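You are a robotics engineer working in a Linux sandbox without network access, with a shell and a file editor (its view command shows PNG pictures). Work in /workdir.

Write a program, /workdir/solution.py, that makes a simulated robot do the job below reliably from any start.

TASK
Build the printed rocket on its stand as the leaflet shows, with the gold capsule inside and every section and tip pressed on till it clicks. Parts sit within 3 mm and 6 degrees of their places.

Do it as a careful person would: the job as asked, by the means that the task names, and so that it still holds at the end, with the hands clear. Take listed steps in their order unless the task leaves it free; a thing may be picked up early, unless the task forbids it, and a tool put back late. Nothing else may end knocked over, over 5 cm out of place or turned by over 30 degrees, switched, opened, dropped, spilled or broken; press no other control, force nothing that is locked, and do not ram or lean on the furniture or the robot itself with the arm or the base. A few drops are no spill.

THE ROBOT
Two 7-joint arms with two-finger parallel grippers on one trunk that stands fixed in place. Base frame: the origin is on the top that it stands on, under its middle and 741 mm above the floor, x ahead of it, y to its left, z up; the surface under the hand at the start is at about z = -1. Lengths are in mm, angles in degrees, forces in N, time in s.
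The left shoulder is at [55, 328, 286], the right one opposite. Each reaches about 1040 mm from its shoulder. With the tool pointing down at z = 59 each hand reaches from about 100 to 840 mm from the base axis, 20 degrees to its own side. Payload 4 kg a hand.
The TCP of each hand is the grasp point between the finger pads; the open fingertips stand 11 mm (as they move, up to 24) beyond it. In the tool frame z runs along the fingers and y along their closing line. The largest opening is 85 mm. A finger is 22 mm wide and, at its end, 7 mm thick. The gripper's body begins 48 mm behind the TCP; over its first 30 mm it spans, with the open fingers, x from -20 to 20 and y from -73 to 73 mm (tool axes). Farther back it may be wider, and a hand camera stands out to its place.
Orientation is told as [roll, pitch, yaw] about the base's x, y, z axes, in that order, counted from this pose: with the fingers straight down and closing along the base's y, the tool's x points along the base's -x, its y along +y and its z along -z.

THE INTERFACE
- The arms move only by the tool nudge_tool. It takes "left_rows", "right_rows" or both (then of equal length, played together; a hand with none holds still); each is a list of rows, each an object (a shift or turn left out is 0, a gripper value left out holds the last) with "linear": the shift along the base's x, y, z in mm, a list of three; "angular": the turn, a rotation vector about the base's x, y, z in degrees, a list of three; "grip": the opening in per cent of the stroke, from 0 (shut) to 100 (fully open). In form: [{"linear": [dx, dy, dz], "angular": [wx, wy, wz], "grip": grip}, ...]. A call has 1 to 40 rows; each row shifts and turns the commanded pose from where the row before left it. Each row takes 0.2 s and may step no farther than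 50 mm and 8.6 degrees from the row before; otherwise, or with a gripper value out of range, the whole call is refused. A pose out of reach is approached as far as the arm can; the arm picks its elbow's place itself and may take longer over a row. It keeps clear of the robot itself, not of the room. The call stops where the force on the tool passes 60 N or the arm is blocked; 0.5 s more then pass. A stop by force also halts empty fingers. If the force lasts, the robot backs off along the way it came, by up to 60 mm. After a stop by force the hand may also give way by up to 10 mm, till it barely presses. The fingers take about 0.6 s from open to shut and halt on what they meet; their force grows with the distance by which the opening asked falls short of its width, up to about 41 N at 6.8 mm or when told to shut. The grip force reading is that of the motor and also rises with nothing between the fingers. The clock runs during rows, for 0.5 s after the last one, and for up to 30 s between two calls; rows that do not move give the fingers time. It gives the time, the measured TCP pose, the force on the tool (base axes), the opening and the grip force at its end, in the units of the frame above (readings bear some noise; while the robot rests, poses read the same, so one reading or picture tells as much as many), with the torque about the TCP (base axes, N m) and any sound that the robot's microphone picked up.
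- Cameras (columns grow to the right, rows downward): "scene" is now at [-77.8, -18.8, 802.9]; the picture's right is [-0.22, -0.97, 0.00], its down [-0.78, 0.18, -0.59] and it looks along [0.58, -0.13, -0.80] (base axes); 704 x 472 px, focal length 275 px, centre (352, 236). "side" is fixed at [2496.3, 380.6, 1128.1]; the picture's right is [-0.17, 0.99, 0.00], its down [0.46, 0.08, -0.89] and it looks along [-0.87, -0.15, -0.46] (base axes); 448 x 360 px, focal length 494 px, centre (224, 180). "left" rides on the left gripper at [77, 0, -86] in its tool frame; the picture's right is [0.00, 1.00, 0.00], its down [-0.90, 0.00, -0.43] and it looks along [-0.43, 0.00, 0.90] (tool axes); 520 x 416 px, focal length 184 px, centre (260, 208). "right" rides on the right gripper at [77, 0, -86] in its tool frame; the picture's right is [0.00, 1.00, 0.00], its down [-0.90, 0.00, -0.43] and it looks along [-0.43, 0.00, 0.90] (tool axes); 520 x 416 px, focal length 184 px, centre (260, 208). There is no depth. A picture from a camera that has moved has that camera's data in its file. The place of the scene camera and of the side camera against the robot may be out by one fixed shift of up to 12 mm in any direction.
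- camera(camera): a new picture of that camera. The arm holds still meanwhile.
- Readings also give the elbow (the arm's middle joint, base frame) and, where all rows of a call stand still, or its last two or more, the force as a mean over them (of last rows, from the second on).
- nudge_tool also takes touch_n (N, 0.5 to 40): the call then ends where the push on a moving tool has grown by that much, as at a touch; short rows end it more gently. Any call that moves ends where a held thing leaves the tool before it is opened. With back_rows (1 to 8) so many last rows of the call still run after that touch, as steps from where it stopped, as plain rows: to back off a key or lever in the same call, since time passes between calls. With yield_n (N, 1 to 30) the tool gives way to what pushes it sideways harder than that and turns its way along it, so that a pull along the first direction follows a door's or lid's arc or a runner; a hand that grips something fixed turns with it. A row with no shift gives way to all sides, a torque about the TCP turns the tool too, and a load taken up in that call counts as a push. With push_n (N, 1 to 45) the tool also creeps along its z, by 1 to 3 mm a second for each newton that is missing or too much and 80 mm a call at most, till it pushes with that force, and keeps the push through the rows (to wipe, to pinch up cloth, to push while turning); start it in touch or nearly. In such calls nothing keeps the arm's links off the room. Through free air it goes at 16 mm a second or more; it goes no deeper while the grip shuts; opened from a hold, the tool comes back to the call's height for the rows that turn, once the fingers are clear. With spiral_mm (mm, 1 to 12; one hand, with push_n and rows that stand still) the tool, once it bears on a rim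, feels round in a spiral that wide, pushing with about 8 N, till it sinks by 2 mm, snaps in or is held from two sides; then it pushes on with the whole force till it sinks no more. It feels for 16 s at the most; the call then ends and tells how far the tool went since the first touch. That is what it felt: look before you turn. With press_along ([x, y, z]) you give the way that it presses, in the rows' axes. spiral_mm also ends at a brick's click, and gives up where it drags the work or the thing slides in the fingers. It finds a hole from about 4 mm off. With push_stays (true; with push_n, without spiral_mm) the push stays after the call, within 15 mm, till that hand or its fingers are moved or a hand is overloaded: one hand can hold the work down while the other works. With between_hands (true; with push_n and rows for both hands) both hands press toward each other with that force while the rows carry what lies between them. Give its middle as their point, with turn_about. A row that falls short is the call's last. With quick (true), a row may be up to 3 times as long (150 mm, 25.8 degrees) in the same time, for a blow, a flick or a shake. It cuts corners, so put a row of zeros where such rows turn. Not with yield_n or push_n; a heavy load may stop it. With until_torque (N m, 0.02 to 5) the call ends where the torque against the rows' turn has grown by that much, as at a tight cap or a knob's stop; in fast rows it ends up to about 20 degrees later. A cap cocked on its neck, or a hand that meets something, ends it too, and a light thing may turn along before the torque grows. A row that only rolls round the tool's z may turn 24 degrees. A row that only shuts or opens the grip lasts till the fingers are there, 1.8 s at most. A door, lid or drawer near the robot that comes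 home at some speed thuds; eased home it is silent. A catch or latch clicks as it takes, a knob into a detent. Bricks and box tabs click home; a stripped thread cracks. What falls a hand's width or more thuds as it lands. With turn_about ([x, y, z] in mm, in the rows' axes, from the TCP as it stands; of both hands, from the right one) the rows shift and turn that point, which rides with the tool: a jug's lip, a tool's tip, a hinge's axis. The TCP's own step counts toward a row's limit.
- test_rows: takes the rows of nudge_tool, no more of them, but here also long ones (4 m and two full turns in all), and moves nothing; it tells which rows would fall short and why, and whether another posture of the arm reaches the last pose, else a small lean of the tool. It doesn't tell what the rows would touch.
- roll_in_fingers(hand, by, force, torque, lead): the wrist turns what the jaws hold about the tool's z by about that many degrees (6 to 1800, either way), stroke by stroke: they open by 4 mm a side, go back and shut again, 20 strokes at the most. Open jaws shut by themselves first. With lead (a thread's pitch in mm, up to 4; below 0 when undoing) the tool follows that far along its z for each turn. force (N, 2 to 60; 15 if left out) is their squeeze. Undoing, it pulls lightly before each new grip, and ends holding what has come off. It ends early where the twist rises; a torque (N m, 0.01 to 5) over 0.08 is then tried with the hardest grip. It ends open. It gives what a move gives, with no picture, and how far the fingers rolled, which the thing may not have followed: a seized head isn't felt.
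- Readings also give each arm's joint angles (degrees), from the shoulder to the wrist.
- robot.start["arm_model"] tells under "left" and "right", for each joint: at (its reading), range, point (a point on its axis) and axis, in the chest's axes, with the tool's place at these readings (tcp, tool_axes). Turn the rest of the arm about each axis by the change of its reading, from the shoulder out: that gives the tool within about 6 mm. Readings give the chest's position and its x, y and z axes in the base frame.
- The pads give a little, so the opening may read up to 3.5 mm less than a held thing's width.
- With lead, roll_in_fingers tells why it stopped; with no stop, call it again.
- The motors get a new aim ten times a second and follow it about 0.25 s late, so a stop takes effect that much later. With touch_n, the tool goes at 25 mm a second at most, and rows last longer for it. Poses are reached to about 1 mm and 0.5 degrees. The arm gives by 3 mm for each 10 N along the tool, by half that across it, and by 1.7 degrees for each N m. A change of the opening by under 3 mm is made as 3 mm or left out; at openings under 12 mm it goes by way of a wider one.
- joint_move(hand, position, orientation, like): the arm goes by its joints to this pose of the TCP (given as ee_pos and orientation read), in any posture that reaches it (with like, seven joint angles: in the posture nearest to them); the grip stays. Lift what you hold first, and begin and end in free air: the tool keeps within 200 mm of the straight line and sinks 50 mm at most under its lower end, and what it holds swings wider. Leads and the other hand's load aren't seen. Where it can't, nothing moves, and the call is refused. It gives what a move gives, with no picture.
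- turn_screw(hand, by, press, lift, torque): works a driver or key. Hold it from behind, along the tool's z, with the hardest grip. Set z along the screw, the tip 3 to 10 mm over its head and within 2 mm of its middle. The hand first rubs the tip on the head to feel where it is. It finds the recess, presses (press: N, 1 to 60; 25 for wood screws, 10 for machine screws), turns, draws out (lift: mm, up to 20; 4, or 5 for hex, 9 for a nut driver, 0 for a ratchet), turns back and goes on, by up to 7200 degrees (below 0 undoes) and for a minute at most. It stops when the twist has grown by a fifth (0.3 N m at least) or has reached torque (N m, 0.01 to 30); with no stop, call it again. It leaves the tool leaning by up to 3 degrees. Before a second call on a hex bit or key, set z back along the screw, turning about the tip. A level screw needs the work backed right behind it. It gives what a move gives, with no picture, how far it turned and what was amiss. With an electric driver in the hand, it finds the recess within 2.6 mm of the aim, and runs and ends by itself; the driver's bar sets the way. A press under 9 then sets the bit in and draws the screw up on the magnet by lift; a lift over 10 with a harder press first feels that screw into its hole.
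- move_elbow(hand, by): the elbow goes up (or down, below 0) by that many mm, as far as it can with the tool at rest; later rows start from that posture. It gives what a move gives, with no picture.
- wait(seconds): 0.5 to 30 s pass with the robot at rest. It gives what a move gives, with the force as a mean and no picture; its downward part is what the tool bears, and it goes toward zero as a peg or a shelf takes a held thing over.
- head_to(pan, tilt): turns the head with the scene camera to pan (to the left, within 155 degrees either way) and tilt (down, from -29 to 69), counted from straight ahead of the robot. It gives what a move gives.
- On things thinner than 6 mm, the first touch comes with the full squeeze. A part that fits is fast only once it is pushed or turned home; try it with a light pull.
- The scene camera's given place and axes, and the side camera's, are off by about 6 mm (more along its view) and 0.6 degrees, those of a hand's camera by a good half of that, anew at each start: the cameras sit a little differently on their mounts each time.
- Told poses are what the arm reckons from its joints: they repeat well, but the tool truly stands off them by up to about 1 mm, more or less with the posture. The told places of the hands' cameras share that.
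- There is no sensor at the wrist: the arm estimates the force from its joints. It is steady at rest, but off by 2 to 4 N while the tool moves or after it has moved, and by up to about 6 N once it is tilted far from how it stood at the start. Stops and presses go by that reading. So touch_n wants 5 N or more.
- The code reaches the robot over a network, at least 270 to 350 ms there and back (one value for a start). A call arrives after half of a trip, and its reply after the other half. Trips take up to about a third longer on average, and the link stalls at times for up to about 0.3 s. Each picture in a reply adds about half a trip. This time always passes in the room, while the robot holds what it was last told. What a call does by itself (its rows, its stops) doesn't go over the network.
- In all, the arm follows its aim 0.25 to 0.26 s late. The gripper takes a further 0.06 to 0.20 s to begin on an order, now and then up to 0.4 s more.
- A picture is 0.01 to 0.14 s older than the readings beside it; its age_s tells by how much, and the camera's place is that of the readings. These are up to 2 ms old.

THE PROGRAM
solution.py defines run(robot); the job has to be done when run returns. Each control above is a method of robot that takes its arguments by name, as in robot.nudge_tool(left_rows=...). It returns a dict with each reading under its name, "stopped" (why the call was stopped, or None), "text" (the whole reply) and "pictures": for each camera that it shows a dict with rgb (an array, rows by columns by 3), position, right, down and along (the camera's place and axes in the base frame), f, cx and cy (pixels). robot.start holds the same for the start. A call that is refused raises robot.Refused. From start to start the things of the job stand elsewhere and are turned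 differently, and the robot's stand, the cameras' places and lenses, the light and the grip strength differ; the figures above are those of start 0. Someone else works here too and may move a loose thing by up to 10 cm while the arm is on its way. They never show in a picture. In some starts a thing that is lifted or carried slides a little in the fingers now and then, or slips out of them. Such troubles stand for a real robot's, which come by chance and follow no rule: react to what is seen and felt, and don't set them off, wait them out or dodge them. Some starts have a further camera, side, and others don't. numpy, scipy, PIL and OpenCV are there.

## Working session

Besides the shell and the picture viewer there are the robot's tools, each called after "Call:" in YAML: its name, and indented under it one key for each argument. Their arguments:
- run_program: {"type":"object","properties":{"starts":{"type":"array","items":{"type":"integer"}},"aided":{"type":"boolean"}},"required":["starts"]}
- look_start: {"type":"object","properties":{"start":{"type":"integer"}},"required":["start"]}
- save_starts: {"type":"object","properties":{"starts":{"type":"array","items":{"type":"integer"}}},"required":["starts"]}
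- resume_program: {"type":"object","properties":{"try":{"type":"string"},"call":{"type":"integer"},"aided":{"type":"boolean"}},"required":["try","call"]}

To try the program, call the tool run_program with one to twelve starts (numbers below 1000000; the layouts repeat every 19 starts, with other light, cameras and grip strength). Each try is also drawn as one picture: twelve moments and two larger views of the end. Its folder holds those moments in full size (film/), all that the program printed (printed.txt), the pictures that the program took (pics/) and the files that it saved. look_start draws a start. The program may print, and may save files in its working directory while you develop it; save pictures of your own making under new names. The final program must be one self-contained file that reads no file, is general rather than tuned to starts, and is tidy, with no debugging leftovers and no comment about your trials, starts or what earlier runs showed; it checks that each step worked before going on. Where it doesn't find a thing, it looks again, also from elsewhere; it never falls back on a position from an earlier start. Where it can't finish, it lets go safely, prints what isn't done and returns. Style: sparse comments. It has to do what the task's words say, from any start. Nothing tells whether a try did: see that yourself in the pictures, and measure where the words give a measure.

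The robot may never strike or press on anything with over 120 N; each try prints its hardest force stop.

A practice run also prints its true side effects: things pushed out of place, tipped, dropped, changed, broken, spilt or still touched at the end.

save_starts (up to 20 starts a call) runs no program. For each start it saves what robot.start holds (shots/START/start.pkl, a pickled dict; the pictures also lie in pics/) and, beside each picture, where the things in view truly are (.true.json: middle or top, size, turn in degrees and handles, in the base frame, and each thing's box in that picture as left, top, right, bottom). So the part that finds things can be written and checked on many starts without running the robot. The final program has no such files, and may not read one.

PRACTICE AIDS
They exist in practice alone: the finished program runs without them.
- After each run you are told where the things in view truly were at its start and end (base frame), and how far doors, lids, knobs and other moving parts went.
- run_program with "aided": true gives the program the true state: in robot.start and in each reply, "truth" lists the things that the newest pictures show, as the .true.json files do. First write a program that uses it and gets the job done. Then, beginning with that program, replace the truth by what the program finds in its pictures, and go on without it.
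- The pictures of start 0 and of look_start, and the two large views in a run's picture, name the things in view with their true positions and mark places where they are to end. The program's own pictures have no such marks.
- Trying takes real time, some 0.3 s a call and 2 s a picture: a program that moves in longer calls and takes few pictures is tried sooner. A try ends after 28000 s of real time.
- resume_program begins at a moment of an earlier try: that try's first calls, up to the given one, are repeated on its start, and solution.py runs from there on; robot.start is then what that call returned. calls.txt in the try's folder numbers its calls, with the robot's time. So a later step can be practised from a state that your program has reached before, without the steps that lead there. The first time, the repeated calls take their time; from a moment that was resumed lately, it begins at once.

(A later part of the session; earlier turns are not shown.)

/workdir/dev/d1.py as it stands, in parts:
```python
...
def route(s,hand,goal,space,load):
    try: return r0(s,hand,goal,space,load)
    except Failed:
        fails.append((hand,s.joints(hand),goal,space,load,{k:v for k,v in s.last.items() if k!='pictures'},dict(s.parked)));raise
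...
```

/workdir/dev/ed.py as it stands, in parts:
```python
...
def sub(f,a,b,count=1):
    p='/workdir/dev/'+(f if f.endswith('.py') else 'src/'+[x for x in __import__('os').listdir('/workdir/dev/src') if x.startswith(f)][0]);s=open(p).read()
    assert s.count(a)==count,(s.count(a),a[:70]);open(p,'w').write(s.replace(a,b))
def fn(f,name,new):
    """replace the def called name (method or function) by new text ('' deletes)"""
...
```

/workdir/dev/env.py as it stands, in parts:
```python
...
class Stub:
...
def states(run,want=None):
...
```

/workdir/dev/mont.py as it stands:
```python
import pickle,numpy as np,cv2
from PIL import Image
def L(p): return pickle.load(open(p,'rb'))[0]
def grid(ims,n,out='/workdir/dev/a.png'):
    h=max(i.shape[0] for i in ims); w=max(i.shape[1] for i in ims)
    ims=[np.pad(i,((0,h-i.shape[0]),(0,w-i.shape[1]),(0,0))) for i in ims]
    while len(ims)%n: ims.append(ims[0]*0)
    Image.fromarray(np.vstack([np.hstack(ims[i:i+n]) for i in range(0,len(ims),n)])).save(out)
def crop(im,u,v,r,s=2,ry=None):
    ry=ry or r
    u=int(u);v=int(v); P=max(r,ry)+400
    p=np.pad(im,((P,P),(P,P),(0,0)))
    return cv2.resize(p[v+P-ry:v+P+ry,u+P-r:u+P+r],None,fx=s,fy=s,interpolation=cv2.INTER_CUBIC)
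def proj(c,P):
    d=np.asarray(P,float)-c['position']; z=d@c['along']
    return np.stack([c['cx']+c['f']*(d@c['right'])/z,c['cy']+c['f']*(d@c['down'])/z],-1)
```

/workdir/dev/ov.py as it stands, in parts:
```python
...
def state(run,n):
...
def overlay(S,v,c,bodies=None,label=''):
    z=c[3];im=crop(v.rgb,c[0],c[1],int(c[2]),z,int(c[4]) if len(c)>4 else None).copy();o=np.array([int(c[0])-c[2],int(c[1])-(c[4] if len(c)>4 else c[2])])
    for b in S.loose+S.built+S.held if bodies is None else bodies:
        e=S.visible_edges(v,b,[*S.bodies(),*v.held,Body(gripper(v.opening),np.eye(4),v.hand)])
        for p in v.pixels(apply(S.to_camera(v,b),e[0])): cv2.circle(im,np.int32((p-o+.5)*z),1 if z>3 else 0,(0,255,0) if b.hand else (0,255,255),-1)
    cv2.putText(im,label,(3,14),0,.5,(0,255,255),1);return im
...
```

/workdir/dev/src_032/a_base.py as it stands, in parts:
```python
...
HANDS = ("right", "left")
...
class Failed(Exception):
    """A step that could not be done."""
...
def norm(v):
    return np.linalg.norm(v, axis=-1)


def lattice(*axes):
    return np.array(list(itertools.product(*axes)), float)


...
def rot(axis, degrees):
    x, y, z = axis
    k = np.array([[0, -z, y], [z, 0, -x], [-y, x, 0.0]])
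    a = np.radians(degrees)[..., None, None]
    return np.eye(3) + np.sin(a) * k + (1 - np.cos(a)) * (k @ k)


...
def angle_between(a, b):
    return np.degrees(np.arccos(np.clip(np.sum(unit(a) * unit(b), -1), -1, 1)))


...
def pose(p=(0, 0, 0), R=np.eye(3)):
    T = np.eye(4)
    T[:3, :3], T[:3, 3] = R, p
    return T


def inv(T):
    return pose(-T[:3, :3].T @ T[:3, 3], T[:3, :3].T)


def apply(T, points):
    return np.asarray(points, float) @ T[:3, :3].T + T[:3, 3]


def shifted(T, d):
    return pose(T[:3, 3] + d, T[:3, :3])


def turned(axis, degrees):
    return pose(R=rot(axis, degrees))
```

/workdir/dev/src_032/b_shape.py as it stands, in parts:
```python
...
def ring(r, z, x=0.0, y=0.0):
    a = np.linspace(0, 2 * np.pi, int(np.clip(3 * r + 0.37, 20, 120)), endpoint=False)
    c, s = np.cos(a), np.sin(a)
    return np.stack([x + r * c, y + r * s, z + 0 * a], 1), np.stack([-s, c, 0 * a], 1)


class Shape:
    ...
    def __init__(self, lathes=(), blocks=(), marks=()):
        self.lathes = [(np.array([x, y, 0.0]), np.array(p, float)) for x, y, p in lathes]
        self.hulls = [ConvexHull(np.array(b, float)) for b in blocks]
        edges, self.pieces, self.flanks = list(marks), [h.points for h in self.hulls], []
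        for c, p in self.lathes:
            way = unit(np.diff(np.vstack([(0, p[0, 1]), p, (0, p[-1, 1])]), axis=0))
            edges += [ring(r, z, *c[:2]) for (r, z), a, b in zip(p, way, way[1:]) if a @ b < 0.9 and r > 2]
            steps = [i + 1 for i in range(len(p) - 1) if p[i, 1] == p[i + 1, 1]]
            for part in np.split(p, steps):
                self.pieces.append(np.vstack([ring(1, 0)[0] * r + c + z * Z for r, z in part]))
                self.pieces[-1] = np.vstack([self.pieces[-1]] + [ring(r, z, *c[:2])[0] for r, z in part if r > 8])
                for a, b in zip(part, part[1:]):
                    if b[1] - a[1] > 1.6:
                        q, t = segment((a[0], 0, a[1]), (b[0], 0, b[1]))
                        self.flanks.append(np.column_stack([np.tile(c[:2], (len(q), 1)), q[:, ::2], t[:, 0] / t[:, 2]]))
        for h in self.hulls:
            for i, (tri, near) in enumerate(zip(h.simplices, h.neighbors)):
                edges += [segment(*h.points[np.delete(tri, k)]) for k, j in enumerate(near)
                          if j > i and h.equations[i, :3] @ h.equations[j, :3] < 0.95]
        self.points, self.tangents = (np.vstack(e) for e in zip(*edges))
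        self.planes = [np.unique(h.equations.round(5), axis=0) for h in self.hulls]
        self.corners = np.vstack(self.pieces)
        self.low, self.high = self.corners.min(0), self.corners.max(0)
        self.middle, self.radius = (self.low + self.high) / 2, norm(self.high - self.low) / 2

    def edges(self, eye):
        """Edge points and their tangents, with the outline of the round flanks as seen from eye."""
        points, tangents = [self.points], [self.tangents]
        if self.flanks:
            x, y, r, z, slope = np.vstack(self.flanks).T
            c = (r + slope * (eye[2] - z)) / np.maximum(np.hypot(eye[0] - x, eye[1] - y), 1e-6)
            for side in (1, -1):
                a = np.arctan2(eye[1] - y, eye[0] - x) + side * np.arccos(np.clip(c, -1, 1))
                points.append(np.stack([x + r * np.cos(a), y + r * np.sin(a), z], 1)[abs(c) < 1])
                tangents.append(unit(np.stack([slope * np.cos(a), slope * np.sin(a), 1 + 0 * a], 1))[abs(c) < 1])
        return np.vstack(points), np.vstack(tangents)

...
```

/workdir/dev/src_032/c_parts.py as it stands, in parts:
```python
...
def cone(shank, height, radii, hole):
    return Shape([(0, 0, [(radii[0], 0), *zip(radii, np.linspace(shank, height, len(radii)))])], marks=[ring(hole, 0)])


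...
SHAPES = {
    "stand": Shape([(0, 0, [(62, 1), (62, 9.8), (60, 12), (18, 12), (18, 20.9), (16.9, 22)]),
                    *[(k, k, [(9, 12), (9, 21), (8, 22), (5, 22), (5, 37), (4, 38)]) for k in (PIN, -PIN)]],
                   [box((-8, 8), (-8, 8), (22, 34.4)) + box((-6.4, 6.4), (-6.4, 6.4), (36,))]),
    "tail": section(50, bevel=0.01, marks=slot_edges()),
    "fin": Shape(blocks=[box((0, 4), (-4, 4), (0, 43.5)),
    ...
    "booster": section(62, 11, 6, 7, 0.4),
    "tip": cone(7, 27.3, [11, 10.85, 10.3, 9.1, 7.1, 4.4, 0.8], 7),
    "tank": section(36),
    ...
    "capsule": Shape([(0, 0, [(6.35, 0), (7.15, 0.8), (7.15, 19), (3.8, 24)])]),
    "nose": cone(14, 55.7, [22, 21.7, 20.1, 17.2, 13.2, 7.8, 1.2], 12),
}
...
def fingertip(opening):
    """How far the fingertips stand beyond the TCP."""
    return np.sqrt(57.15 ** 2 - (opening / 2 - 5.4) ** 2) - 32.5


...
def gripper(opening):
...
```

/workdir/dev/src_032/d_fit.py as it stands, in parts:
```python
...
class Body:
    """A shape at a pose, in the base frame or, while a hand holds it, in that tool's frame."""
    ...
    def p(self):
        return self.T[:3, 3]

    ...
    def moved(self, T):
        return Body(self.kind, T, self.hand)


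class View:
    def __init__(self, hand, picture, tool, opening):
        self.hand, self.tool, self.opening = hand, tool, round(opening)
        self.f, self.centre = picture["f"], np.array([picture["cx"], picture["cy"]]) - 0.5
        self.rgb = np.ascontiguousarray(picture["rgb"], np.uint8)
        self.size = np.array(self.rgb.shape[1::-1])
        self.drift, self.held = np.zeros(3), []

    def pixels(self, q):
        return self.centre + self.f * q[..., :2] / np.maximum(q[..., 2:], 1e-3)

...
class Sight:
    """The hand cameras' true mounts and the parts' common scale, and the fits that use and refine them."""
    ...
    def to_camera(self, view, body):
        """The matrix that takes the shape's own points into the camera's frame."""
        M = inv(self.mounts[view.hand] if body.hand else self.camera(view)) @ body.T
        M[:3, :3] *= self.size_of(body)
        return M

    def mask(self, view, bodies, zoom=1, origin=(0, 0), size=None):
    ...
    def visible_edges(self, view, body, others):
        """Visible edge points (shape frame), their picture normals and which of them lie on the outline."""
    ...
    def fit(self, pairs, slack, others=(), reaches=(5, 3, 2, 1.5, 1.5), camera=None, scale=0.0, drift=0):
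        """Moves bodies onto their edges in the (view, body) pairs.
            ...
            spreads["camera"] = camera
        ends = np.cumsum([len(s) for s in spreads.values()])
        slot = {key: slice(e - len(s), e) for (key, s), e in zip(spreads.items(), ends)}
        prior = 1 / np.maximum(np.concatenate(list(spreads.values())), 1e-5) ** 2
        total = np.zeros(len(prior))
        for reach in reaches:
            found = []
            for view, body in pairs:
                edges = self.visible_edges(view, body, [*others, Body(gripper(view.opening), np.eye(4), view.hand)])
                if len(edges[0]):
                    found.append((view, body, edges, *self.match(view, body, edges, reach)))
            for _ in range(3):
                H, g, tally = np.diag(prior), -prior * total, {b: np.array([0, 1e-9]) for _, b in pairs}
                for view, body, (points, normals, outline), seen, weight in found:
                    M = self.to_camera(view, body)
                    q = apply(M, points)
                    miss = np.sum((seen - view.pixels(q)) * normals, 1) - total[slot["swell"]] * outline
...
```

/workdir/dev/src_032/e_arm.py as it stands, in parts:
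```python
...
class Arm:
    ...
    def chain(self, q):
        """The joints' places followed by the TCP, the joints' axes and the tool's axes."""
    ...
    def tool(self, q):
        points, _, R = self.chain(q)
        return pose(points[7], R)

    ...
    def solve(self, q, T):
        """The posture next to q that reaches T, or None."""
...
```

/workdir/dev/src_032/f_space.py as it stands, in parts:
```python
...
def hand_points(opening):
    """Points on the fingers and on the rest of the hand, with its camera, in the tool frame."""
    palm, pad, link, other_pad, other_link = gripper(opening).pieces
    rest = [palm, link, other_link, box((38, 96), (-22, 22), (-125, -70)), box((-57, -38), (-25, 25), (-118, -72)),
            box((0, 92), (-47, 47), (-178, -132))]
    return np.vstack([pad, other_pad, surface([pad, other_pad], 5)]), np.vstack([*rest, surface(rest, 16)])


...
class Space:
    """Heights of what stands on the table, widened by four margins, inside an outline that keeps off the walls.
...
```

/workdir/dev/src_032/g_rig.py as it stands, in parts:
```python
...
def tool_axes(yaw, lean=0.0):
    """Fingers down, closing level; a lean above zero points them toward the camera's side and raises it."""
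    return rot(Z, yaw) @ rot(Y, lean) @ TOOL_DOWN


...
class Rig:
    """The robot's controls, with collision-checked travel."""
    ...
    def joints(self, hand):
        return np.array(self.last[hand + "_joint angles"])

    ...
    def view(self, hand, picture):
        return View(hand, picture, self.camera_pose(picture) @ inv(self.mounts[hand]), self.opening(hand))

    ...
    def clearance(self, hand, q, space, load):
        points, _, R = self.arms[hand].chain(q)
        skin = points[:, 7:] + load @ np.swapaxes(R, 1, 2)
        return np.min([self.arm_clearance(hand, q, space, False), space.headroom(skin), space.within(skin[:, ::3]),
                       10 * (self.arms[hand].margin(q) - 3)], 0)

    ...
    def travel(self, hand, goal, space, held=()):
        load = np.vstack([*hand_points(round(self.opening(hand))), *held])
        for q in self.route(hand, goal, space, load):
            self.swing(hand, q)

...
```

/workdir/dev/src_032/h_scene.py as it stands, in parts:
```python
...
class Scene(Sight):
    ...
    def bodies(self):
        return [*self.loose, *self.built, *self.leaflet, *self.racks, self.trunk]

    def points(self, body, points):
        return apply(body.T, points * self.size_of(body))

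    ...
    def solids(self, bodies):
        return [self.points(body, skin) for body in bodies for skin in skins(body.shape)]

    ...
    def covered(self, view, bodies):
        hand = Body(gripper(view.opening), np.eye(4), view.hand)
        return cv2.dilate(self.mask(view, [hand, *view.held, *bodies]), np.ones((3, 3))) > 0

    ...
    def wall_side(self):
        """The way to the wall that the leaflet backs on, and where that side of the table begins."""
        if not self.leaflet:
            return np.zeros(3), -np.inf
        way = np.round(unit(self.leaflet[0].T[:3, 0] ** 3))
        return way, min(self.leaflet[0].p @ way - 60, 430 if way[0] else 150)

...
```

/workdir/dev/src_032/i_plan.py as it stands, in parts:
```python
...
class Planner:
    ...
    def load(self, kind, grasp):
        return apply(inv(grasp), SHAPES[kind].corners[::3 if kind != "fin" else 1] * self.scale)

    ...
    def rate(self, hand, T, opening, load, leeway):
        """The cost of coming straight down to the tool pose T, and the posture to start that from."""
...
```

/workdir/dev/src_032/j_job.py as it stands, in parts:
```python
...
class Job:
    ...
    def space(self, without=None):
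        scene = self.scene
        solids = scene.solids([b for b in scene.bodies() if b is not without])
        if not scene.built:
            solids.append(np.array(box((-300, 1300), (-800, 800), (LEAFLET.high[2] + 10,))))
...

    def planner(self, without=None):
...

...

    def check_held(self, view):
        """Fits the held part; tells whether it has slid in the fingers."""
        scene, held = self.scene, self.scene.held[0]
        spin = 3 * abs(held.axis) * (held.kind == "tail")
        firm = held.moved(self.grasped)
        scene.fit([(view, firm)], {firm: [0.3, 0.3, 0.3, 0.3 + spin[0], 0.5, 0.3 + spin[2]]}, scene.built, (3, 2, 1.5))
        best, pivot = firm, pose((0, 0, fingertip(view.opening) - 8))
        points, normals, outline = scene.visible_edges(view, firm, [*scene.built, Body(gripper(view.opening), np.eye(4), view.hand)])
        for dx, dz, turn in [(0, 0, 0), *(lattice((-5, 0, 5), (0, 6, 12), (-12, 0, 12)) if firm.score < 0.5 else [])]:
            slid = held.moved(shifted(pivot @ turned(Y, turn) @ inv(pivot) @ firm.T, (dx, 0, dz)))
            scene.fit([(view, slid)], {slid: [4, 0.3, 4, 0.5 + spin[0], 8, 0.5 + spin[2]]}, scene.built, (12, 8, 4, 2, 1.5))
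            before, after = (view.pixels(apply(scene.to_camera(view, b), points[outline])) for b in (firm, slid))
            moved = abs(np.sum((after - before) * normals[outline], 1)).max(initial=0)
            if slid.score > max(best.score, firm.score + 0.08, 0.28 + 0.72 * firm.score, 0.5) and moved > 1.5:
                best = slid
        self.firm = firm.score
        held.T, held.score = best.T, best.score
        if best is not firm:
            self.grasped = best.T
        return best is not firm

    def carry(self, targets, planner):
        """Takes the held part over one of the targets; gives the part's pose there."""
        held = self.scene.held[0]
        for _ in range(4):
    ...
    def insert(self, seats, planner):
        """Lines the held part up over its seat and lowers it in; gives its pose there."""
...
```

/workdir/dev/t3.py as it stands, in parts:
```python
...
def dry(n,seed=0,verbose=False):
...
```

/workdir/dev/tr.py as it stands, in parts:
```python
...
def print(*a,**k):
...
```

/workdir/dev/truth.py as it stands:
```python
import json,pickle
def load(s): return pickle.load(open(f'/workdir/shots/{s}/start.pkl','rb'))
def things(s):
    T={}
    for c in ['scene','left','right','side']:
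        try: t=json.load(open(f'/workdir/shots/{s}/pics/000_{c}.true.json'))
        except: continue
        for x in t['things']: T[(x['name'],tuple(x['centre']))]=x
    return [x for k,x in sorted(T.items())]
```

```bash
cd /workdir/dev && cat fake.py dbg.py ed.py; cat > rb0.py <<'E'
# builds a routing benchmark
__name__='x';exec(open('t3.py').read())
import pickle
class Stop(BaseException): pass
def add(s,k): raise Stop(s)
Job.add=add
out=[]
for n in range(19):
    try: dry(n)
    except Stop as e: J=e.args[0]
    rig=J.rig;rig.travel('right',rig.parked['right'],J.space());P=J.planner();rng=np.random.default_rng(n);pairs=[]
    for hand in HANDS:
        Q=[]
        for i in range(400):
            b=J.scene.loose[rng.integers(len(J.scene.loose))]
            T=pose((*(b.p[:2]+rng.normal(0,50,2)),rng.uniform(40,150)),tool_axes(rng.uniform(0,360),rng.uniform(-50,60)))
            c,q=P.rate(hand,T,40,np.zeros((0,3)),0)
            if q is not None: Q.append(q)
            if len(Q)==6: break
        pairs+=[(hand,a,b) for a,b in zip(Q,Q[1:])]+[(hand,rig.parked[hand],b) for b in Q[:2]]
    S=J.scene;print(n,rig.parked['left'].round(),rig.parked['right'].round())
    out.append((n,(S.floor,S.solids(S.bodies()),J.outline,S.wall_side()),dict(rig.parked),pairs))
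pickle.dump(out,open('rb.pkl','wb'))
E
OMP_NUM_THREADS=1 timeout 550 python3 rb0.py
```

```text
# kinematic stand-in for the robot, for planning checks
from truth import load,things
class Fake:
    class Refused(Exception): pass
    def __init__(s,n):
        s.start=load(n);s.state={k:v for k,v in s.start.items() if k not in('pictures','arm_model')};s.trace=[]
        s.arms={h:Arm(s.start['arm_model'][h],np.array(s.start['chest position'])) for h in HANDS}
    def set(s,h,q):
        T=s.arms[h].tool(q);s.state={**s.state,h+'_joint angles':q.tolist(),h+'_ee_pos':T[:3,3].tolist(),h+'_orientation':Rotation.from_matrix(T[:3,:3]@TOOL_DOWN.T).as_euler('xyz',degrees=True).tolist(),'text':''};return s.state
    def joint_move(s,hand,position,orientation,like):
        q0=np.array(s.state[hand+'_joint angles']);s.trace.append((hand,q0,np.array(like)));s.state['clock']+=1.2+abs(q0-like).max()/20;return s.set(hand,np.array(like))
    def nudge_tool(s,left_rows=None,right_rows=None,**k):
        h='left' if left_rows else 'right';q=np.array(s.state[h+'_joint angles']);T=s.arms[h].tool(q)
        for r in left_rows or right_rows:
            T=pose(T[:3,3]+r.get('linear',0),from_rotvec(r.get('angular',(0,0,0)))@T[:3,:3]);p=s.arms[h].solve(q,T);q=q if p is None else p
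            if 'grip' in r: s.state[h+'_opening']=max(r['grip']*.85,getattr(s,'width',0))
            s.state['clock']+=.2
        s.state['clock']+=.8
        return s.set(h,q)
    def camera(s,camera): return {'pictures':s.start['pictures']}
def why(rig,hand,q,space,load):
    arm,other=rig.arms[hand],HANDS[hand=='right'];line=spine(arm,q);skin=(line[:,:17,None]+52*rig.SPOKES).reshape(len(q),-1,3)
    own=np.concatenate([line[:,:5],np.broadcast_to(np.linspace(arm.shoulder*(1,1,0),arm.shoulder,5),(len(q),5,3))],1)
    P,_,R=arm.chain(q);h=P[:,7:]+load@np.swapaxes(R,1,2)
    return {k:int(v.min()) for k,v in dict(armabove=space.above(skin,3)-8,armin=space.within(skin),other=norm(line[:,:,None]-spine(rig.arms[other],rig.joints(other))).min((1,2))-160,own=norm(line[:,15:,None]-own[:,None]).min((1,2))-135,head=space.headroom(h),handin=space.within(h),margin=arm.margin(q)).items() if v.min()<0}
_route=Rig.route
def route(s,hand,goal,space,load):
    try: return _route(s,hand,goal,space,load)
    except Failed:
        s.nfail=getattr(s,'nfail',0)+1
        if s.nfail<2: print('route failed',s.joints(hand),goal,why(s,hand,np.linspace(s.joints(hand),goal,12),space,load),'ends',why(s,hand,np.array([s.joints(hand),goal]),space,load))
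        raise
Rig.route=route
import re
def sub(f,a,b,count=1):
    p='/workdir/dev/'+(f if f.endswith('.py') else 'src/'+[x for x in __import__('os').listdir('/workdir/dev/src') if x.startswith(f)][0]);s=open(p).read()
    assert s.count(a)==count,(s.count(a),a[:70]);open(p,'w').write(s.replace(a,b))
def fn(f,name,new):
    """replace the def called name (method or function) by new text ('' deletes)"""
    p='/workdir/dev/src/'+[x for x in __import__('os').listdir('/workdir/dev/src') if x.startswith(f)][0];L=open(p).read().split('\n')
    hits=[i for i,l in enumerate(L) if re.match(r'\s{0,4}def '+name+r'\(',l)];assert len(hits)==1,(name,hits);i=hits[0];ind=len(L[i])-len(L[i].lstrip())
    j=i+1
    while j<len(L) and (not L[j].strip() or len(L[j])-len(L[j].lstrip())>ind): j+=1
    k=j
    while not L[k-1].strip(): k-=1
    L[i:k if new else j]=new.strip('\n').split('\n') if new else []
    open(p,'w').write('\n'.join(L))
0 [ -77.  -30.  -39.  116.  -18.   88. -138.] [ 72.  16. 152. 114.  -8.  80. -97.]
1 [106.  32. 147. 118. -17.  89. 136.] [ 72.  16. 152. 114.  -8.  80. -97.]
2 [ -77.  -30.  -39.  116.  -18.   88. -138.] [ 72.  16. 152. 114.  -8.  80. -97.]
3 [ -0. -31.   0. 126.   0.  82.  -0.] [ 72.  16. 152. 114.  -8.  80. -97.]
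4 [ -77.  -30.  -39.  116.  -18.   88. -138.] [ 72.  16. 152. 114.  -8.  80. -97.]
5 [ -77.  -30.  -39.  116.  -18.   88. -138.] [ 72.  16. 152. 114.  -8.  80. -97.]
6 [ -77.  -30.  -39.  116.  -18.   88. -138.] [ 72.  16. 152. 114.  -8.  80. -97.]
7 [106.  32. 147. 118. -17.  89. 136.] [ 72.  16. 152. 114.  -8.  80. -97.]
8 [ -77.  -30.  -39.  116.  -18.   88. -138.] [ 72.  16. 152. 114.  -8.  80. -97.]
9 [  0. -31.   0. 126.   0.  82.  -0.] [ 72.  16. 152. 114.  -8.  80. -97.]
10 [106.  32. 147. 118. -17.  89. 136.] [ 72.  16. 152. 114.  -8.  80. -97.]
route failed [-112.3  -25.2  -80.7  103.4  154.9  -81.7   36.4] [-76.7 -30.1 -38.9 116.4 -18.4  87.9 132.4] {'armin': -108, 'handin': -225} ends {'handin': -10}
11 [-112.  -25.  -81.  103.  155.  -82.   36.] [ 72.  16. 152. 114.  -8.  80. -97.]
12 [106.  32. 147. 118. -17.  89. 136.] [ 72.  16. 152. 114.  -8.  80. -97.]
13 [ 106.   32.  147.  118.  -17.   89. -134.] [ 72.  16. 152. 114.  -8.  80. -97.]
14 [106.  32. 147. 118. -17.  89. 136.] [ 72.  16. 152. 114.  -8.  80. -97.]
15 [123.  26. 153. 118. -12.  85. -57.] [123.  26. 153. 118. -12.  85.  33.]
16 [123.  26. 153. 118. -12.  85. 123.] [  65.   13.  130.  110.  -10.   79. -112.]
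17 [ -77.  -30.  -39.  116.  -18.   88. -138.] [ 72.  16. 152. 114.  -8.  80. -97.]
18 [ -77.  -30.  -39.  116.  -18.   88. -138.] [ 72.  16. 152. 114.  -8.  80. -97.]
```

```bash
cd /workdir/dev && cat > rb1.py <<'E'
exec(open('env.py').read())
import pickle,sys
def route2(self, hand, goal, space, load):
        """Postures that lead to goal along free straight lines in joint space."""
        arm, start = self.arms[hand], self.joints(hand)
        nodes, checked = [start, goal], {}
        least = np.minimum(self.clearance(hand, np.array(nodes), space, load) - 2, 0)

        def clear(q):
            allowed = (least * np.clip(1 - norm(q[:, None] - nodes[:2]) / 90, 0, 1)).min(1)
            return self.clearance(hand, q, space, load) >= allowed

        def steps(a, b):
            return np.linspace(a, b, int(norm(a - b) / 3) + 2)

        def free(i, j):
            if (i, j) not in checked:
                q = steps(nodes[i], nodes[j])
                checked[i, j] = checked[j, i] = clear(q[::5]).all() and clear(q).all()
            return checked[i, j]

        def raised(spread):
            for t, rise, pull in itertools.product((0, 0.3, 0.5, 0.7, 1), (0, 40, 80, 150), (0, 0.25)):
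                q = start + t * (goal - start) + self.random.normal(0, spread, 7)
                T = arm.tool(q)
                q = arm.solve(q, shifted(T, (1 + spread / 30) * (rise * Z + pull * ((350, 0, 0) - T[:3, 3]) * (1, 1, 0))))
                if q is not None and min(norm(nodes - q)) > 1 and clear(q[None])[0]:
                    yield q

        def grow(tree, toward):
            branch = tree[norm([b[-1] for b in tree] - toward).argmin()]
            q = steps(branch[-1], toward)
            for part in np.array_split(q[1:], len(q) // 8 + 1):
                if not clear(part).all():
                    return False
                branch = [*branch, part[-1]]
                tree.append(branch)
            return True

        def explored():
            trees = [[start]], [[goal]]
            for _ in range(N):
                a, b = sorted(trees, key=len)
                count = len(a)
                if MODE==0: s = self.random.normal(start + self.random.random() * (goal - start), self.random.uniform(10, 80))
                else:
                    s = self.random.normal(a[self.random.integers(len(a))][-1] if self.random.random()<.5 else start + self.random.random() * (goal - start), np.array([1,.4,1,.4,1,.7,1])*self.random.uniform(10, 80))
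                grow(a, s)
                if len(a) > count and grow(b, a[-1][-1]):
                    return a[-1][1:] + b[-1][1:-1]
            return []

        for more in ((), raised(0), raised(5), raised(15), None, None):
            for q in explored() if more is None else more: nodes.append(q)
            cost = norm(np.array(nodes)[:, None] - nodes) + 25
            for _ in range(150 if more is not None else 5000):
                for edge in (e for e in checked if not checked[e]):
                    cost[edge] = np.inf
                before = dijkstra(cost, indices=1, return_predecessors=True)[1]
                if before[0] < 0:
                    break
                path = [0]
                while path[-1] != 1:
                    path.append(before[path[-1]])
                if all(free(i, j) for i, j in zip(path, path[1:])):
                    return [nodes[i] for i in path[1:]]
        raise Failed(f"no free way for the {hand} arm")
def cases(only=None):
  for n,sp,parked,pairs in pickle.load(open('rb.pkl','rb')):
    if only and not any(k[0]==n for k in only): continue
    rig=Rig(Stub(load(n)));space=Space(*sp);rig.parked=parked
    for i,(hand,a,b) in enumerate(pairs):
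        if only and (n,i) not in only: continue
        rig.last={**rig.last,**{h+'_joint angles':parked[h] for h in HANDS},hand+'_joint angles':a}
        yield (n,i),rig,hand,a,b,space,np.vstack(hand_points(40))
if __name__=='__main__':
  hard=[];tot=0
  for key,rig,hand,a,b,space,ld in cases():
        t=time.time()
        try: p=rig.route(hand,b,space,ld)
        except Failed: p=None
        t=time.time()-t;tot+=1
        if p is None or t>1.5: hard.append(key);print(key,hand,p and len(p),'%.1f'%t,a.round(),b.round(),flush=True)
  print(tot);pickle.dump(hard,open('hard.pkl','wb'))
E
OMP_NUM_THREADS=1 timeout 570 python3 rb1.py
```

```text
(3, 12) left None 1.0 [ -0. -31.   0. 126.   0.  82.  -0.] [-154.  -30.  151.  115.   18.   37.   43.]
(3, 13) left None 1.1 [ -0. -31.   0. 126.   0.  82.  -0.] [-157.  -43.  159.   80.   14.   58.   42.]
(9, 12) left None 1.0 [  0. -31.   0. 126.   0.  82.  -0.] [-148.  -51.  140.   81.   20.   53. -119.]
(9, 13) left None 1.1 [  0. -31.   0. 126.   0.  82.  -0.] [-117.  -50.  140.   98. -119.  -81.   24.]
(13, 13) left None 1.0 [ 106.   32.  147.  118.  -17.   89. -134.] [ 78.  34.  55. 118. 130. -54. -50.]
266
```

```bash
cd /workdir/dev && cat > rb2.py <<'E'
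__name__='x';exec(open('d2.py').read());real=cases;exec(open('rb1.py').read())
N=int(sys.argv[1]);MODE=int(sys.argv[2])
for key,rig,hand,a,b,space,ld in itertools.chain(cases(pickle.load(open('hard.pkl','rb'))),real()):
    o=[]
    for k in range(3):
        t=time.time()
        try: p=route2(rig,hand,b,space,ld)
        except Failed: p=None
        o.append('%s/%.0f/%.1fs'%(p and len(p),norm(np.diff([a]+p,axis=0)).sum() if p else 0,time.time()-t))
    print(key,'%.0f'%norm(a-b),*o,flush=True)
E
export OMP_NUM_THREADS=1; (timeout 570 python3 rb2.py 3000 0 > o1.txt 2>&1 & timeout 570 python3 rb2.py 3000 1 > o2.txt 2>&1; wait); cat o1.txt; echo; cat o2.txt
```

```text
(3, 12) 225 None/0/10.1s None/0/9.6s None/0/9.8s
(3, 13) 233 None/0/9.7s None/0/9.9s 6/431/8.7s
(9, 12) 244 None/0/10.3s None/0/9.7s None/0/10.0s
(9, 13) 276 None/0/9.8s None/0/9.9s 5/561/9.2s
(13, 13) 241 3/285/0.2s 2/269/0.4s 2/248/0.4s
033_start12 109 2/156/0.8s 2/130/0.6s 3/132/0.7s
033_start12 234 4/288/1.4s 5/328/2.8s 3/293/1.6s
033_start12 98 2/121/0.7s 3/150/0.4s 3/121/0.6s
033_start9 228 None/0/10.7s None/0/10.0s None/0/9.8s

(3, 12) 225 None/0/13.3s None/0/13.1s None/0/12.1s
(3, 13) 233 None/0/13.1s None/0/13.6s 6/537/10.5s
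(9, 12) 244 6/662/16.8s 5/714/18.8s 7/492/7.8s
(9, 13) 276 None/0/13.1s 7/671/11.2s 7/696/12.5s
(13, 13) 241 3/285/0.2s 2/269/0.4s 3/250/0.5s
033_start12 109 3/171/0.7s 2/152/0.7s 3/140/1.0s
033_start12 234 5/294/1.4s 4/305/1.2s 4/298/0.9s
033_start12 98 3/137/0.7s 2/128/0.5s 3/152/0.5s
033_start9 228 7/584/9.0s 6/568/18.0s 5/635/9.8s
```

```bash
cd /workdir/dev && grep -E "^\[(25[0-9]|26[0-9]|27[0-9]|28[0-9])\]" ../runs/033_start13/trace.txt | cut -c1-190; cat ov.py; python3 ov.py 033_start13 260 264
```

```text
[250] add =========== tip
[250] stage 
[250] pick tip [613.5   2.3  16.7] yaw -60.4 tilt 114.0 q0.63 right cost 13 lean 1/1 w 23.3
[254]  confirm -> True tip [613.    1.8  16.7] yaw -59.9 tilt 114.0 q0.82
[256]  confirm -> True tip [612.8   1.8  16.7] yaw -61.0 tilt 114.0 q0.74
[257]  lower -> short 0.0 off [-0.1 -0.6] at [610.4   5.4  29.9] F [-0.9 -0.3  2.3] op 35.5 t 488  
[259]  check_held -> True [-4.1 -0.  23.2] ax [-45.5  -0.   34.9] score 0.51/0.26
[260] TRUTH held err [ -3.1   6.1 -12.4] tilt 126/114 booster tip
[260]  pick -> True at [610.5   5.8 131.4] F [ 1.6 -1.4  2. ] op 22.6 t 493  
[260] set_down 
[263]  check_held -> False [-4.1 -0.  23.2] ax [-45.5  -0.   34.8] score 0.51/0.51
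[264] TRUTH held err [ -5.6  -7.6 -10.5] tilt 114/102 booster tip
[265]  lower -> short -0.4 off [-0.2  0. ] at [189.8 122.7  34.5] F [ 0.3 -0.7  1.9] op 22.6 t 505  
[267] add =========== tip
[267] pick tip [181.6 116.4  16.8] yaw 93.4 tilt 114.0 q0.00 left cost 212 lean 61/55 w 23.3
[269] calibrate 
[285]  confirm -> False tip [184.4 124.9  16.8] yaw 100.4 tilt 114.0 q0.83
[285]  pick -> False at [175.3  94.7 118.5] F [-3.   0.6 -0.5] op 40.6 t 562  
[285] add =========== tip
# ov.py RUN n1 n2 ... [- u v r zoom] : overlays
exec(open('/workdir/dev/env.py').read())
import sys
def state(run,n):
    run=glob.glob(f'/workdir/runs/{run}*')[0]
    st=[e for e in read_log(run+'/states.pkl') if e[0]==n][-1]
    with open(run+'/log.pkl','rb') as f:
        e0=e=pickle.load(f)
        while e[3]!=n: e=pickle.load(f)
    _,mounts,scale,floor,G,leaf,racks,hand,tool,drift,op=st
    rig=Rig(Stub(_unpack(e0[2])));S=Scene(mounts,[a.shoulder for a in rig.arms.values()]);S.scale,S.floor=scale,floor
    for g in G: setattr(S,g,[Body(*b) for b in G[g]])
    S.leaflet=[Body(LEAFLET,T) for T in leaf];S.racks=[Body(RACK,T) for T in racks]
    v=View(hand,_unpack(e[2])['pictures'][hand],tool,op);v.drift=drift;v.held=S.held
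    return S,v
def overlay(S,v,c,bodies=None,label=''):
    z=c[3];im=crop(v.rgb,c[0],c[1],int(c[2]),z,int(c[4]) if len(c)>4 else None).copy();o=np.array([int(c[0])-c[2],int(c[1])-(c[4] if len(c)>4 else c[2])])
    for b in S.loose+S.built+S.held if bodies is None else bodies:
        e=S.visible_edges(v,b,[*S.bodies(),*v.held,Body(gripper(v.opening),np.eye(4),v.hand)])
        for p in v.pixels(apply(S.to_camera(v,b),e[0])): cv2.circle(im,np.int32((p-o+.5)*z),1 if z>3 else 0,(0,255,0) if b.hand else (0,255,255),-1)
    cv2.putText(im,label,(3,14),0,.5,(0,255,255),1);return im
if __name__=='__main__':
    a=sys.argv[2:];c=[260,208,260,1.2,208]
    if '-' in a: i=a.index('-');c=[float(x) for x in a[i+1:]];a=a[:i]
    ims=[overlay(*state(sys.argv[1],int(n)),c,label=n) for n in a];grid(ims,max(1,min(len(ims),1300//ims[0].shape[1])))Traceback (most recent call last):
  File "/workdir/dev/ov.py", line 25, in <module>
    ims=[overlay(*state(sys.argv[1],int(n)),c,label=n) for n in a];grid(ims,max(1,min(len(ims),1300//ims[0].shape[1])))
                  ~~~~~^^^^^^^^^^^^^^^^^^^^
  File "/workdir/dev/ov.py", line 6, in state
    st=[e for e in read_log(run+'/states.pkl') if e[0]==n][-1]
       ~~~~~~~~~~~~~~~~~~~~~~~~~~~~~~~~~~~~~~~~~~~~~~~~~~~^^^^
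IndexError: list index out of range
```

View /workdir/dev/a.png

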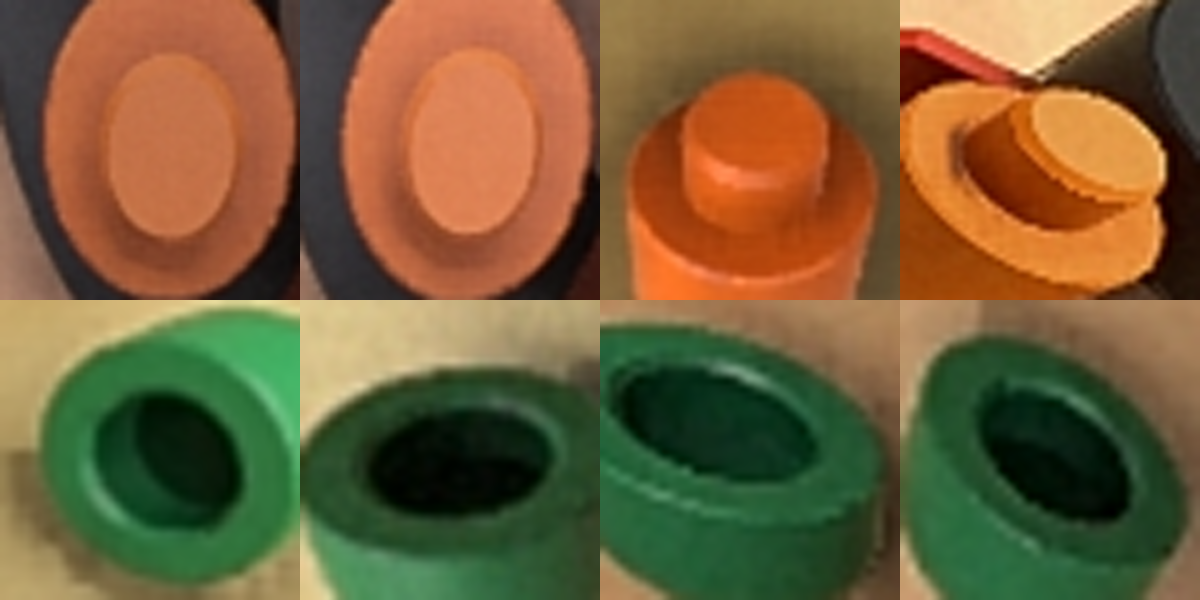

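```bash
cd /workdir/dev && grep -E "check_held -> True" ../runs/03[23]_*/trace.txt | cut -c9-150; cat > d3.py <<'E'
__name__='x';exec(open('ov.py').read())
ims=[]
for run,n in (('033_start13',256),('033_start13',259),('033_start13',263),('032_start0',337)):
    S,v=state(run,n);c=[260,235,40,4]
    ims+=[overlay(S,v,c,[],str(n)),overlay(S,v,c)]
grid(ims[::2]+ims[1::2],4)
E
python3 d3.py
```

```text
032_start0/trace.txt:[337]  check_held -> True [-6.6 -0.2 21. ] ax [ 51.6  -0.1 -25. ] score 0.81/0.43
032_start6/trace.txt:[514]  check_held -> True [-11.5   0.2  15.5] ax [56.8  0.4  7.2] score 0.77/0.56
032_start7/trace.txt:[473]  check_held -> True [13.9 -0.  20.2] ax [-51.1  -0.1 -25.9] score 0.61/0.09
033_start13/trace.txt:[56]  check_held -> True [-22.9   0.   44.5] ax [ -7.   -0.1 -56.9] score 0.81/0.68
033_start13/trace.txt:[123]  check_held -> True [-22.9   0.   45.1] ax [ -7.1  -0.2 -56.9] score 0.80/0.66
033_start13/trace.txt:[259]  check_held -> True [-4.1 -0.  23.2] ax [-45.5  -0.   34.9] score 0.51/0.26
033_start13/trace.txt:[307]  check_held -> True [-2.6  0.2 27.9] ax [-46.8   0.1 -33.1] score 0.68/0.51
033_start13/trace.txt:[311]  check_held -> True [ 1.3  0.4 24.5] ax [-47.1   0.2 -32.7] score 0.85/0.47
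033_start13/trace.txt:[493]  check_held -> True [ 7.7  0.  22.5] ax [-48.6  -0.  -30.4] score 0.65/0.45
033_start13/trace.txt:[499]  check_held -> True [12.  -0.  19.8] ax [-48.1  -0.  -31.1] score 0.71/0.53
033_start8/trace.txt:[339]  check_held -> True [-8.8 -0.2 29.4] ax [ 19.5  -0.1 -53.9] score 0.74/0.25
033_start8/trace.txt:[450]  check_held -> True [ 2.  0. 40.] ax [-51.3  -0.  -25.5] score 0.83/0.08
033_start9/trace.txt:[190]  check_held -> True [-26.4  -0.1  67.9] ax [ 27.4  -0.3 -50.3] score 0.68/0.46
```

View /workdir/dev/a.png

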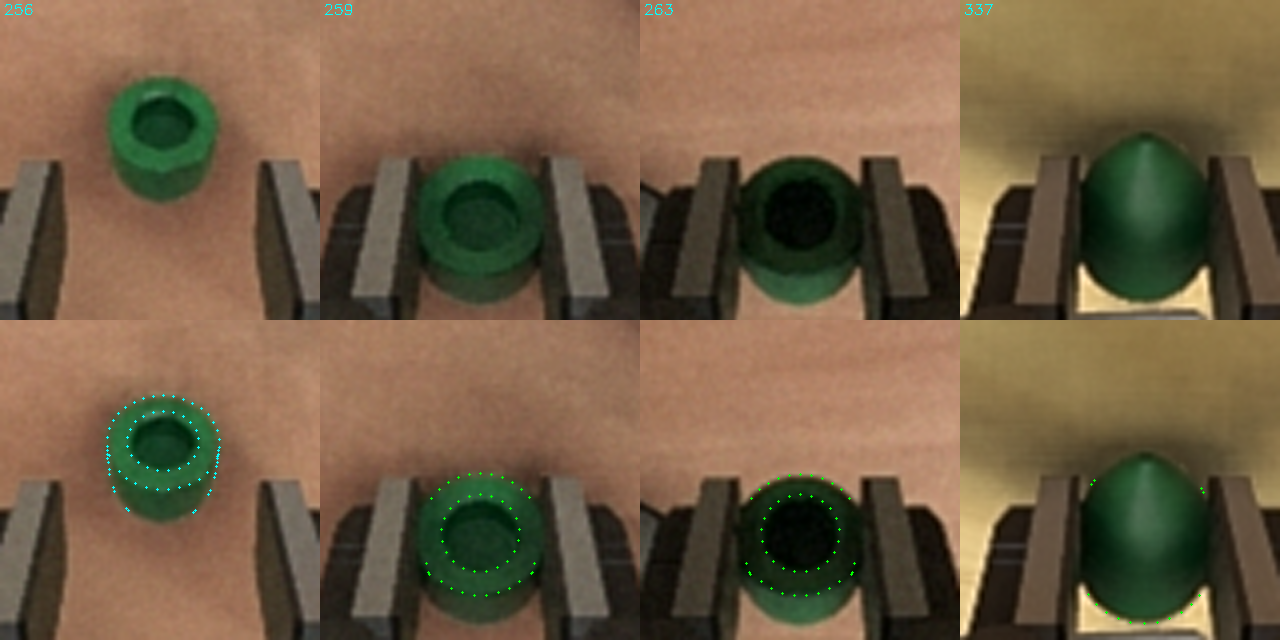

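```bash
cd /workdir/dev && cat > hv.py <<'E'
# collects held tip/nose views with truth, then scores check_held on them
exec(open('env.py').read())
import sys
if not os.path.exists('hv.pkl'):
    out=[]
    for run in sorted(glob.glob('/workdir/runs/03[2-9]_*')):
        run=run.split('/')[-1];last=None
        for n,S,v in states(run,lambda e:e[4]['held'] and e[4]['held'][0][0] in('tip','nose')):
            t=v.truth['things'] if isinstance(v.truth,dict) else v.truth
            out.append((run,n,S.mounts,S.scale,[(b.kind,b.T,b.hand) for b in S.built],(S.held[0].kind,S.held[0].T,S.held[0].hand),(v.hand,dict(rgb=v.rgb,f=v.f,cx=v.centre[0]+.5,cy=v.centre[1]+.5),v.tool,v.opening),v.drift,t))
    pickle.dump(out,open('hv.pkl','wb'))
if len(sys.argv)>1:
    SHAPES['tip']=cone(7, 27.3, [11, 10.85, 10.3, 9.1, 7.1, 4.4, 0.8], float(sys.argv[1]));SHAPES['nose']=cone(14, 55.7, [22, 21.7, 20.1, 17.2, 13.2, 7.8, 1.2], float(sys.argv[1])+5)
class J: pass
E=[];rng=np.random.default_rng(0)
for run,n,mounts,scale,built,held,va,drift,t in pickle.load(open('hv.pkl','rb')):
    S=Sight(mounts);S.scale=scale;S.built=[Body(*b) for b in built];v=View(*va);v.drift=drift;row=[]
    b=Body(*held);m=apply(v.tool@b.T,b.shape.middle*scale)+v.drift;x=min(t,key=lambda x:norm(m-x['centre']))
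    T0=b.T;bad=norm(m-x['centre'])>3.5
    if bad:
        mid=apply(T0,b.shape.middle*scale);a=min(np.arange(-20,20.),key=lambda a:abs(angle_between(v.tool[:3,:3]@rot(Y,a)@b.axis,Z)-x['tilt']))
        T0=pose(apply(inv(v.tool),x['centre'])*(1,0,1),rot(Y,a))@pose(-mid)@T0
    for off in (0,1):
        a=rng.uniform(0,6.3);j=J();j.scene=S;j.grasped=shifted(T0,off*3*np.array([np.cos(a),0,np.sin(a)]));S.held=[b.moved(j.grasped)];v.held=S.held
        r=Job.check_held(j,v);h=S.held[0];m=apply(v.tool@h.T,h.shape.middle*scale)+v.drift
        row+=[r,j.firm,h.score,norm(m-x['centre']),abs(angle_between(v.tool[:3,:3]@h.axis,Z)-x['tilt'])]
    E.append(row)
    if bad or row[0]: print(run,n,b.kind,np.array(row).round(2).tolist())
E=np.array(E);print(len(E),E.mean(0).round(2).tolist(),np.percentile(E,90,axis=0).round(2).tolist())
E
export OMP_NUM_THREADS=1; python3 hv.py; python3 - <<'E'
import sys;sys.path.insert(0,'/workdir/dev')
from ed import *
sub('b_','''        edges, self.pieces, self.flanks = list(marks), [h.points for h in self.hulls], []
''','''        edges, self.pieces, self.flanks, self.bends = list(marks), [h.points for h in self.hulls], [], []
''')
sub('b_','''            edges += [ring(r, z, *c[:2]) for (r, z), a, b in zip(p, way, way[1:]) if a @ b < 0.9 and r > 2]
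''','''            for (r, z), a, b in zip(p, way, way[1:]):
                q, t = ring(r, z, *c[:2])
                if a @ b >= 0.9:
                    self.bends.append((q, t, np.array([np.cross(t, Z) * dz - Z * dr for dr, dz in (a, b)])))
                elif r > 2:
                    edges.append((q, t))
''')
sub('b_','''        if self.flanks:
''','''        for q, t, normals in self.bends:
            turns_away = np.sum(normals * (eye - q), 2).prod(0) < 0
            points.append(q[turns_away])
            tangents.append(t[turns_away])
        if self.flanks:
''')
E
(python3 hv.py > o1.txt & python3 hv.py 6.6 > o2.txt; wait); cat o1.txt; echo; cat o2.txt
```

```text
032_start0 337 tip [0.0, 0.6, 0.6, 0.79, 0.14, 1.0, 0.17, 0.79, 1.12, 6.17]
032_start0 341 tip [0.0, 0.8, 0.8, 0.55, 0.11, 1.0, 0.07, 0.96, 0.76, 1.66]
033_start13 259 tip [0.0, 0.39, 0.39, 0.33, 0.34, 0.0, 0.36, 0.36, 3.0, 0.39]
033_start13 263 tip [0.0, 0.58, 0.58, 0.61, 0.29, 1.0, 0.09, 0.65, 0.88, 0.61]
033_start13 497 nose [1.0, 0.57, 0.71, 0.79, 1.94, 1.0, 0.11, 0.74, 3.91, 0.18]
108 [0.01, 0.74, 0.74, 1.21, 0.82, 0.84, 0.26, 0.76, 2.01, 2.11] [0.0, 0.9, 0.9, 2.29, 1.88, 1.0, 0.64, 0.91, 3.51, 4.86]
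032_start0 337 tip [0.0, 0.61, 0.61, 0.79, 0.15, 1.0, 0.13, 0.74, 0.85, 1.86]
032_start0 341 tip [0.0, 0.83, 0.83, 0.53, 0.09, 1.0, 0.06, 0.96, 0.72, 2.26]
033_start13 259 tip [0.0, 0.43, 0.43, 0.34, 0.32, 1.0, 0.32, 0.52, 6.44, 17.83]
033_start13 263 tip [0.0, 0.67, 0.67, 0.65, 0.23, 1.0, 0.08, 0.71, 1.48, 0.55]
033_start13 497 nose [1.0, 0.57, 0.72, 2.17, 1.28, 1.0, 0.12, 0.73, 3.86, 0.2]
108 [0.01, 0.75, 0.75, 1.22, 0.82, 0.85, 0.27, 0.76, 2.03, 2.09] [0.0, 0.9, 0.9, 2.29, 1.81, 1.0, 0.64, 0.91, 3.41, 4.5]

032_start0 337 tip [0.0, 0.61, 0.61, 0.79, 0.15, 1.0, 0.13, 0.74, 0.85, 1.86]
032_start0 341 tip [0.0, 0.83, 0.83, 0.53, 0.09, 1.0, 0.06, 0.96, 0.72, 2.26]
033_start13 259 tip [0.0, 0.45, 0.45, 0.33, 0.32, 0.0, 0.39, 0.39, 2.99, 0.4]
033_start13 263 tip [0.0, 0.71, 0.71, 0.67, 0.25, 1.0, 0.07, 0.74, 1.58, 0.37]
108 [0.0, 0.75, 0.75, 1.23, 0.82, 0.84, 0.27, 0.76, 2.0, 1.98] [0.0, 0.9, 0.9, 2.32, 1.81, 1.0, 0.64, 0.92, 3.53, 4.58]
```

```bash
cd /workdir/dev && export OMP_NUM_THREADS=1; python3 - <<'E'
import sys;sys.path.insert(0,'/workdir/dev')
from ed import *
sub('c_','4.4, 0.8], 7)','4.4, 0.8], 6.6)')
sub('c_','7.8, 1.2], 12)','7.8, 1.2], 11.6)')
fn('j_','check_held','''
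    def check_held(self, view):
        """Fits the held part; tells whether it has slid in the fingers."""
        scene, held = self.scene, self.scene.held[0]
        spin = 3 * abs(held.axis) * (held.kind == "tail")
        best = firm = held.moved(self.grasped)
        scene.fit([(view, firm)], {firm: [0.3, 0.3, 0.3, 0.3 + spin[0], 0.5, 0.3 + spin[2]]}, scene.built, (3, 2, 1.5))
        pivot, least = pose((0, 0, fingertip(view.opening) - 8)), firm.score + 0.06
        points, normals, outline = scene.visible_edges(view, firm, [*scene.built, view.gripper])
        starts = lattice((-5, 0, 5), (0, 6, 12), (-12, 0, 12), [3]) if firm.score < 0.5 else []
        for dx, dz, turn, play in [(0, 0, 0, 1), (0, 0, 0, 8), *starts]:
            slid = held.moved(shifted(pivot @ turned(Y, turn) @ inv(pivot) @ firm.T, (dx, 0, dz)))
            scene.fit([(view, slid)], {slid: [4, 0.3, 4, 0.5 + spin[0], play, 0.5 + spin[2]]}, scene.built, (12, 8, 4, 2, 1.5))
            before, after = (view.pixels(apply(scene.to_camera(view, b), points[outline])) for b in (firm, slid))
            moved = abs(np.sum((after - before) * normals[outline], 1)).max(initial=0)
            merit = slid.score - 0.01 * norm(slid.p - firm.p) - 0.01 * angle_between(slid.axis, firm.axis)
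            if merit > least and slid.score > max(0.28 + 0.72 * firm.score, 0.5) and moved > 1.5:
                best, least = slid, merit
        self.firm = firm.score
        held.T, held.score = best.T, best.score
        if best is not firm:
            self.grasped = best.T
        return best is not firm
''')
sub('d_','''        self.drift, self.held = np.zeros(3), []
''','''        self.drift, self.held, self.gripper = np.zeros(3), [], Body(gripper(self.opening), np.eye(4), hand)
''')
sub('d_','[*others, Body(gripper(view.opening), np.eye(4), view.hand)]','[*others, view.gripper]')
sub('h_','''        hand = Body(gripper(view.opening), np.eye(4), view.hand)
        return cv2.dilate(self.mask(view, [hand, *view.held''','''        return cv2.dilate(self.mask(view, [view.gripper, *view.held''')
E
python3 hv.py; sed -i 's/\[(0, 0, 0, 1), (0, 0, 0, 8), \*starts\]/[(0, 0, 0, 0.5), (0, 0, 0, 8), *starts]/; s/(-12, 0, 12), \[3\])/(-12, 0, 12), [1.5])/' src/j_job.py; python3 hv.py;  sed -i 's/{slid: \[4, 0.3, 4, 0.5/{slid: [2, 0.3, 2, 0.5/' src/j_job.py; python3 hv.py
```

```text
032_start0 337 tip [0.0, 0.61, 0.61, 0.79, 0.15, 1.0, 0.13, 0.74, 2.0, 0.07]
032_start0 341 tip [0.0, 0.83, 0.83, 0.53, 0.09, 1.0, 0.06, 0.95, 1.9, 0.08]
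033_start13 259 tip [0.0, 0.45, 0.45, 0.33, 0.32, 0.0, 0.39, 0.39, 2.99, 0.4]
033_start13 263 tip [0.0, 0.71, 0.71, 0.67, 0.25, 1.0, 0.07, 0.74, 0.9, 0.32]
108 [0.0, 0.75, 0.75, 1.23, 0.82, 0.83, 0.27, 0.76, 1.86, 1.23] [0.0, 0.9, 0.9, 2.32, 1.81, 1.0, 0.64, 0.91, 3.17, 3.49]
032_start0 337 tip [0.0, 0.61, 0.61, 0.79, 0.15, 1.0, 0.13, 0.73, 2.09, 0.02]
032_start0 341 tip [0.0, 0.83, 0.83, 0.53, 0.09, 1.0, 0.06, 0.95, 1.94, 0.01]
033_start13 259 tip [0.0, 0.45, 0.45, 0.33, 0.32, 0.0, 0.39, 0.39, 2.99, 0.4]
033_start13 263 tip [0.0, 0.71, 0.71, 0.67, 0.25, 1.0, 0.07, 0.74, 0.89, 0.37]
108 [0.0, 0.75, 0.75, 1.23, 0.82, 0.81, 0.27, 0.75, 1.91, 1.14] [0.0, 0.9, 0.9, 2.32, 1.81, 1.0, 0.64, 0.9, 3.27, 2.88]
032_start0 337 tip [0.0, 0.61, 0.61, 0.79, 0.15, 1.0, 0.13, 0.73, 1.87, 0.09]
032_start0 341 tip [0.0, 0.83, 0.83, 0.53, 0.09, 1.0, 0.06, 0.95, 2.12, 0.02]
033_start13 259 tip [0.0, 0.45, 0.45, 0.33, 0.32, 0.0, 0.39, 0.39, 2.99, 0.4]
033_start13 263 tip [0.0, 0.71, 0.71, 0.67, 0.25, 1.0, 0.07, 0.74, 1.14, 0.3]
108 [0.0, 0.75, 0.75, 1.23, 0.82, 0.82, 0.27, 0.75, 1.79, 1.02] [0.0, 0.9, 0.9, 2.32, 1.81, 1.0, 0.64, 0.9, 3.04, 2.84]
```

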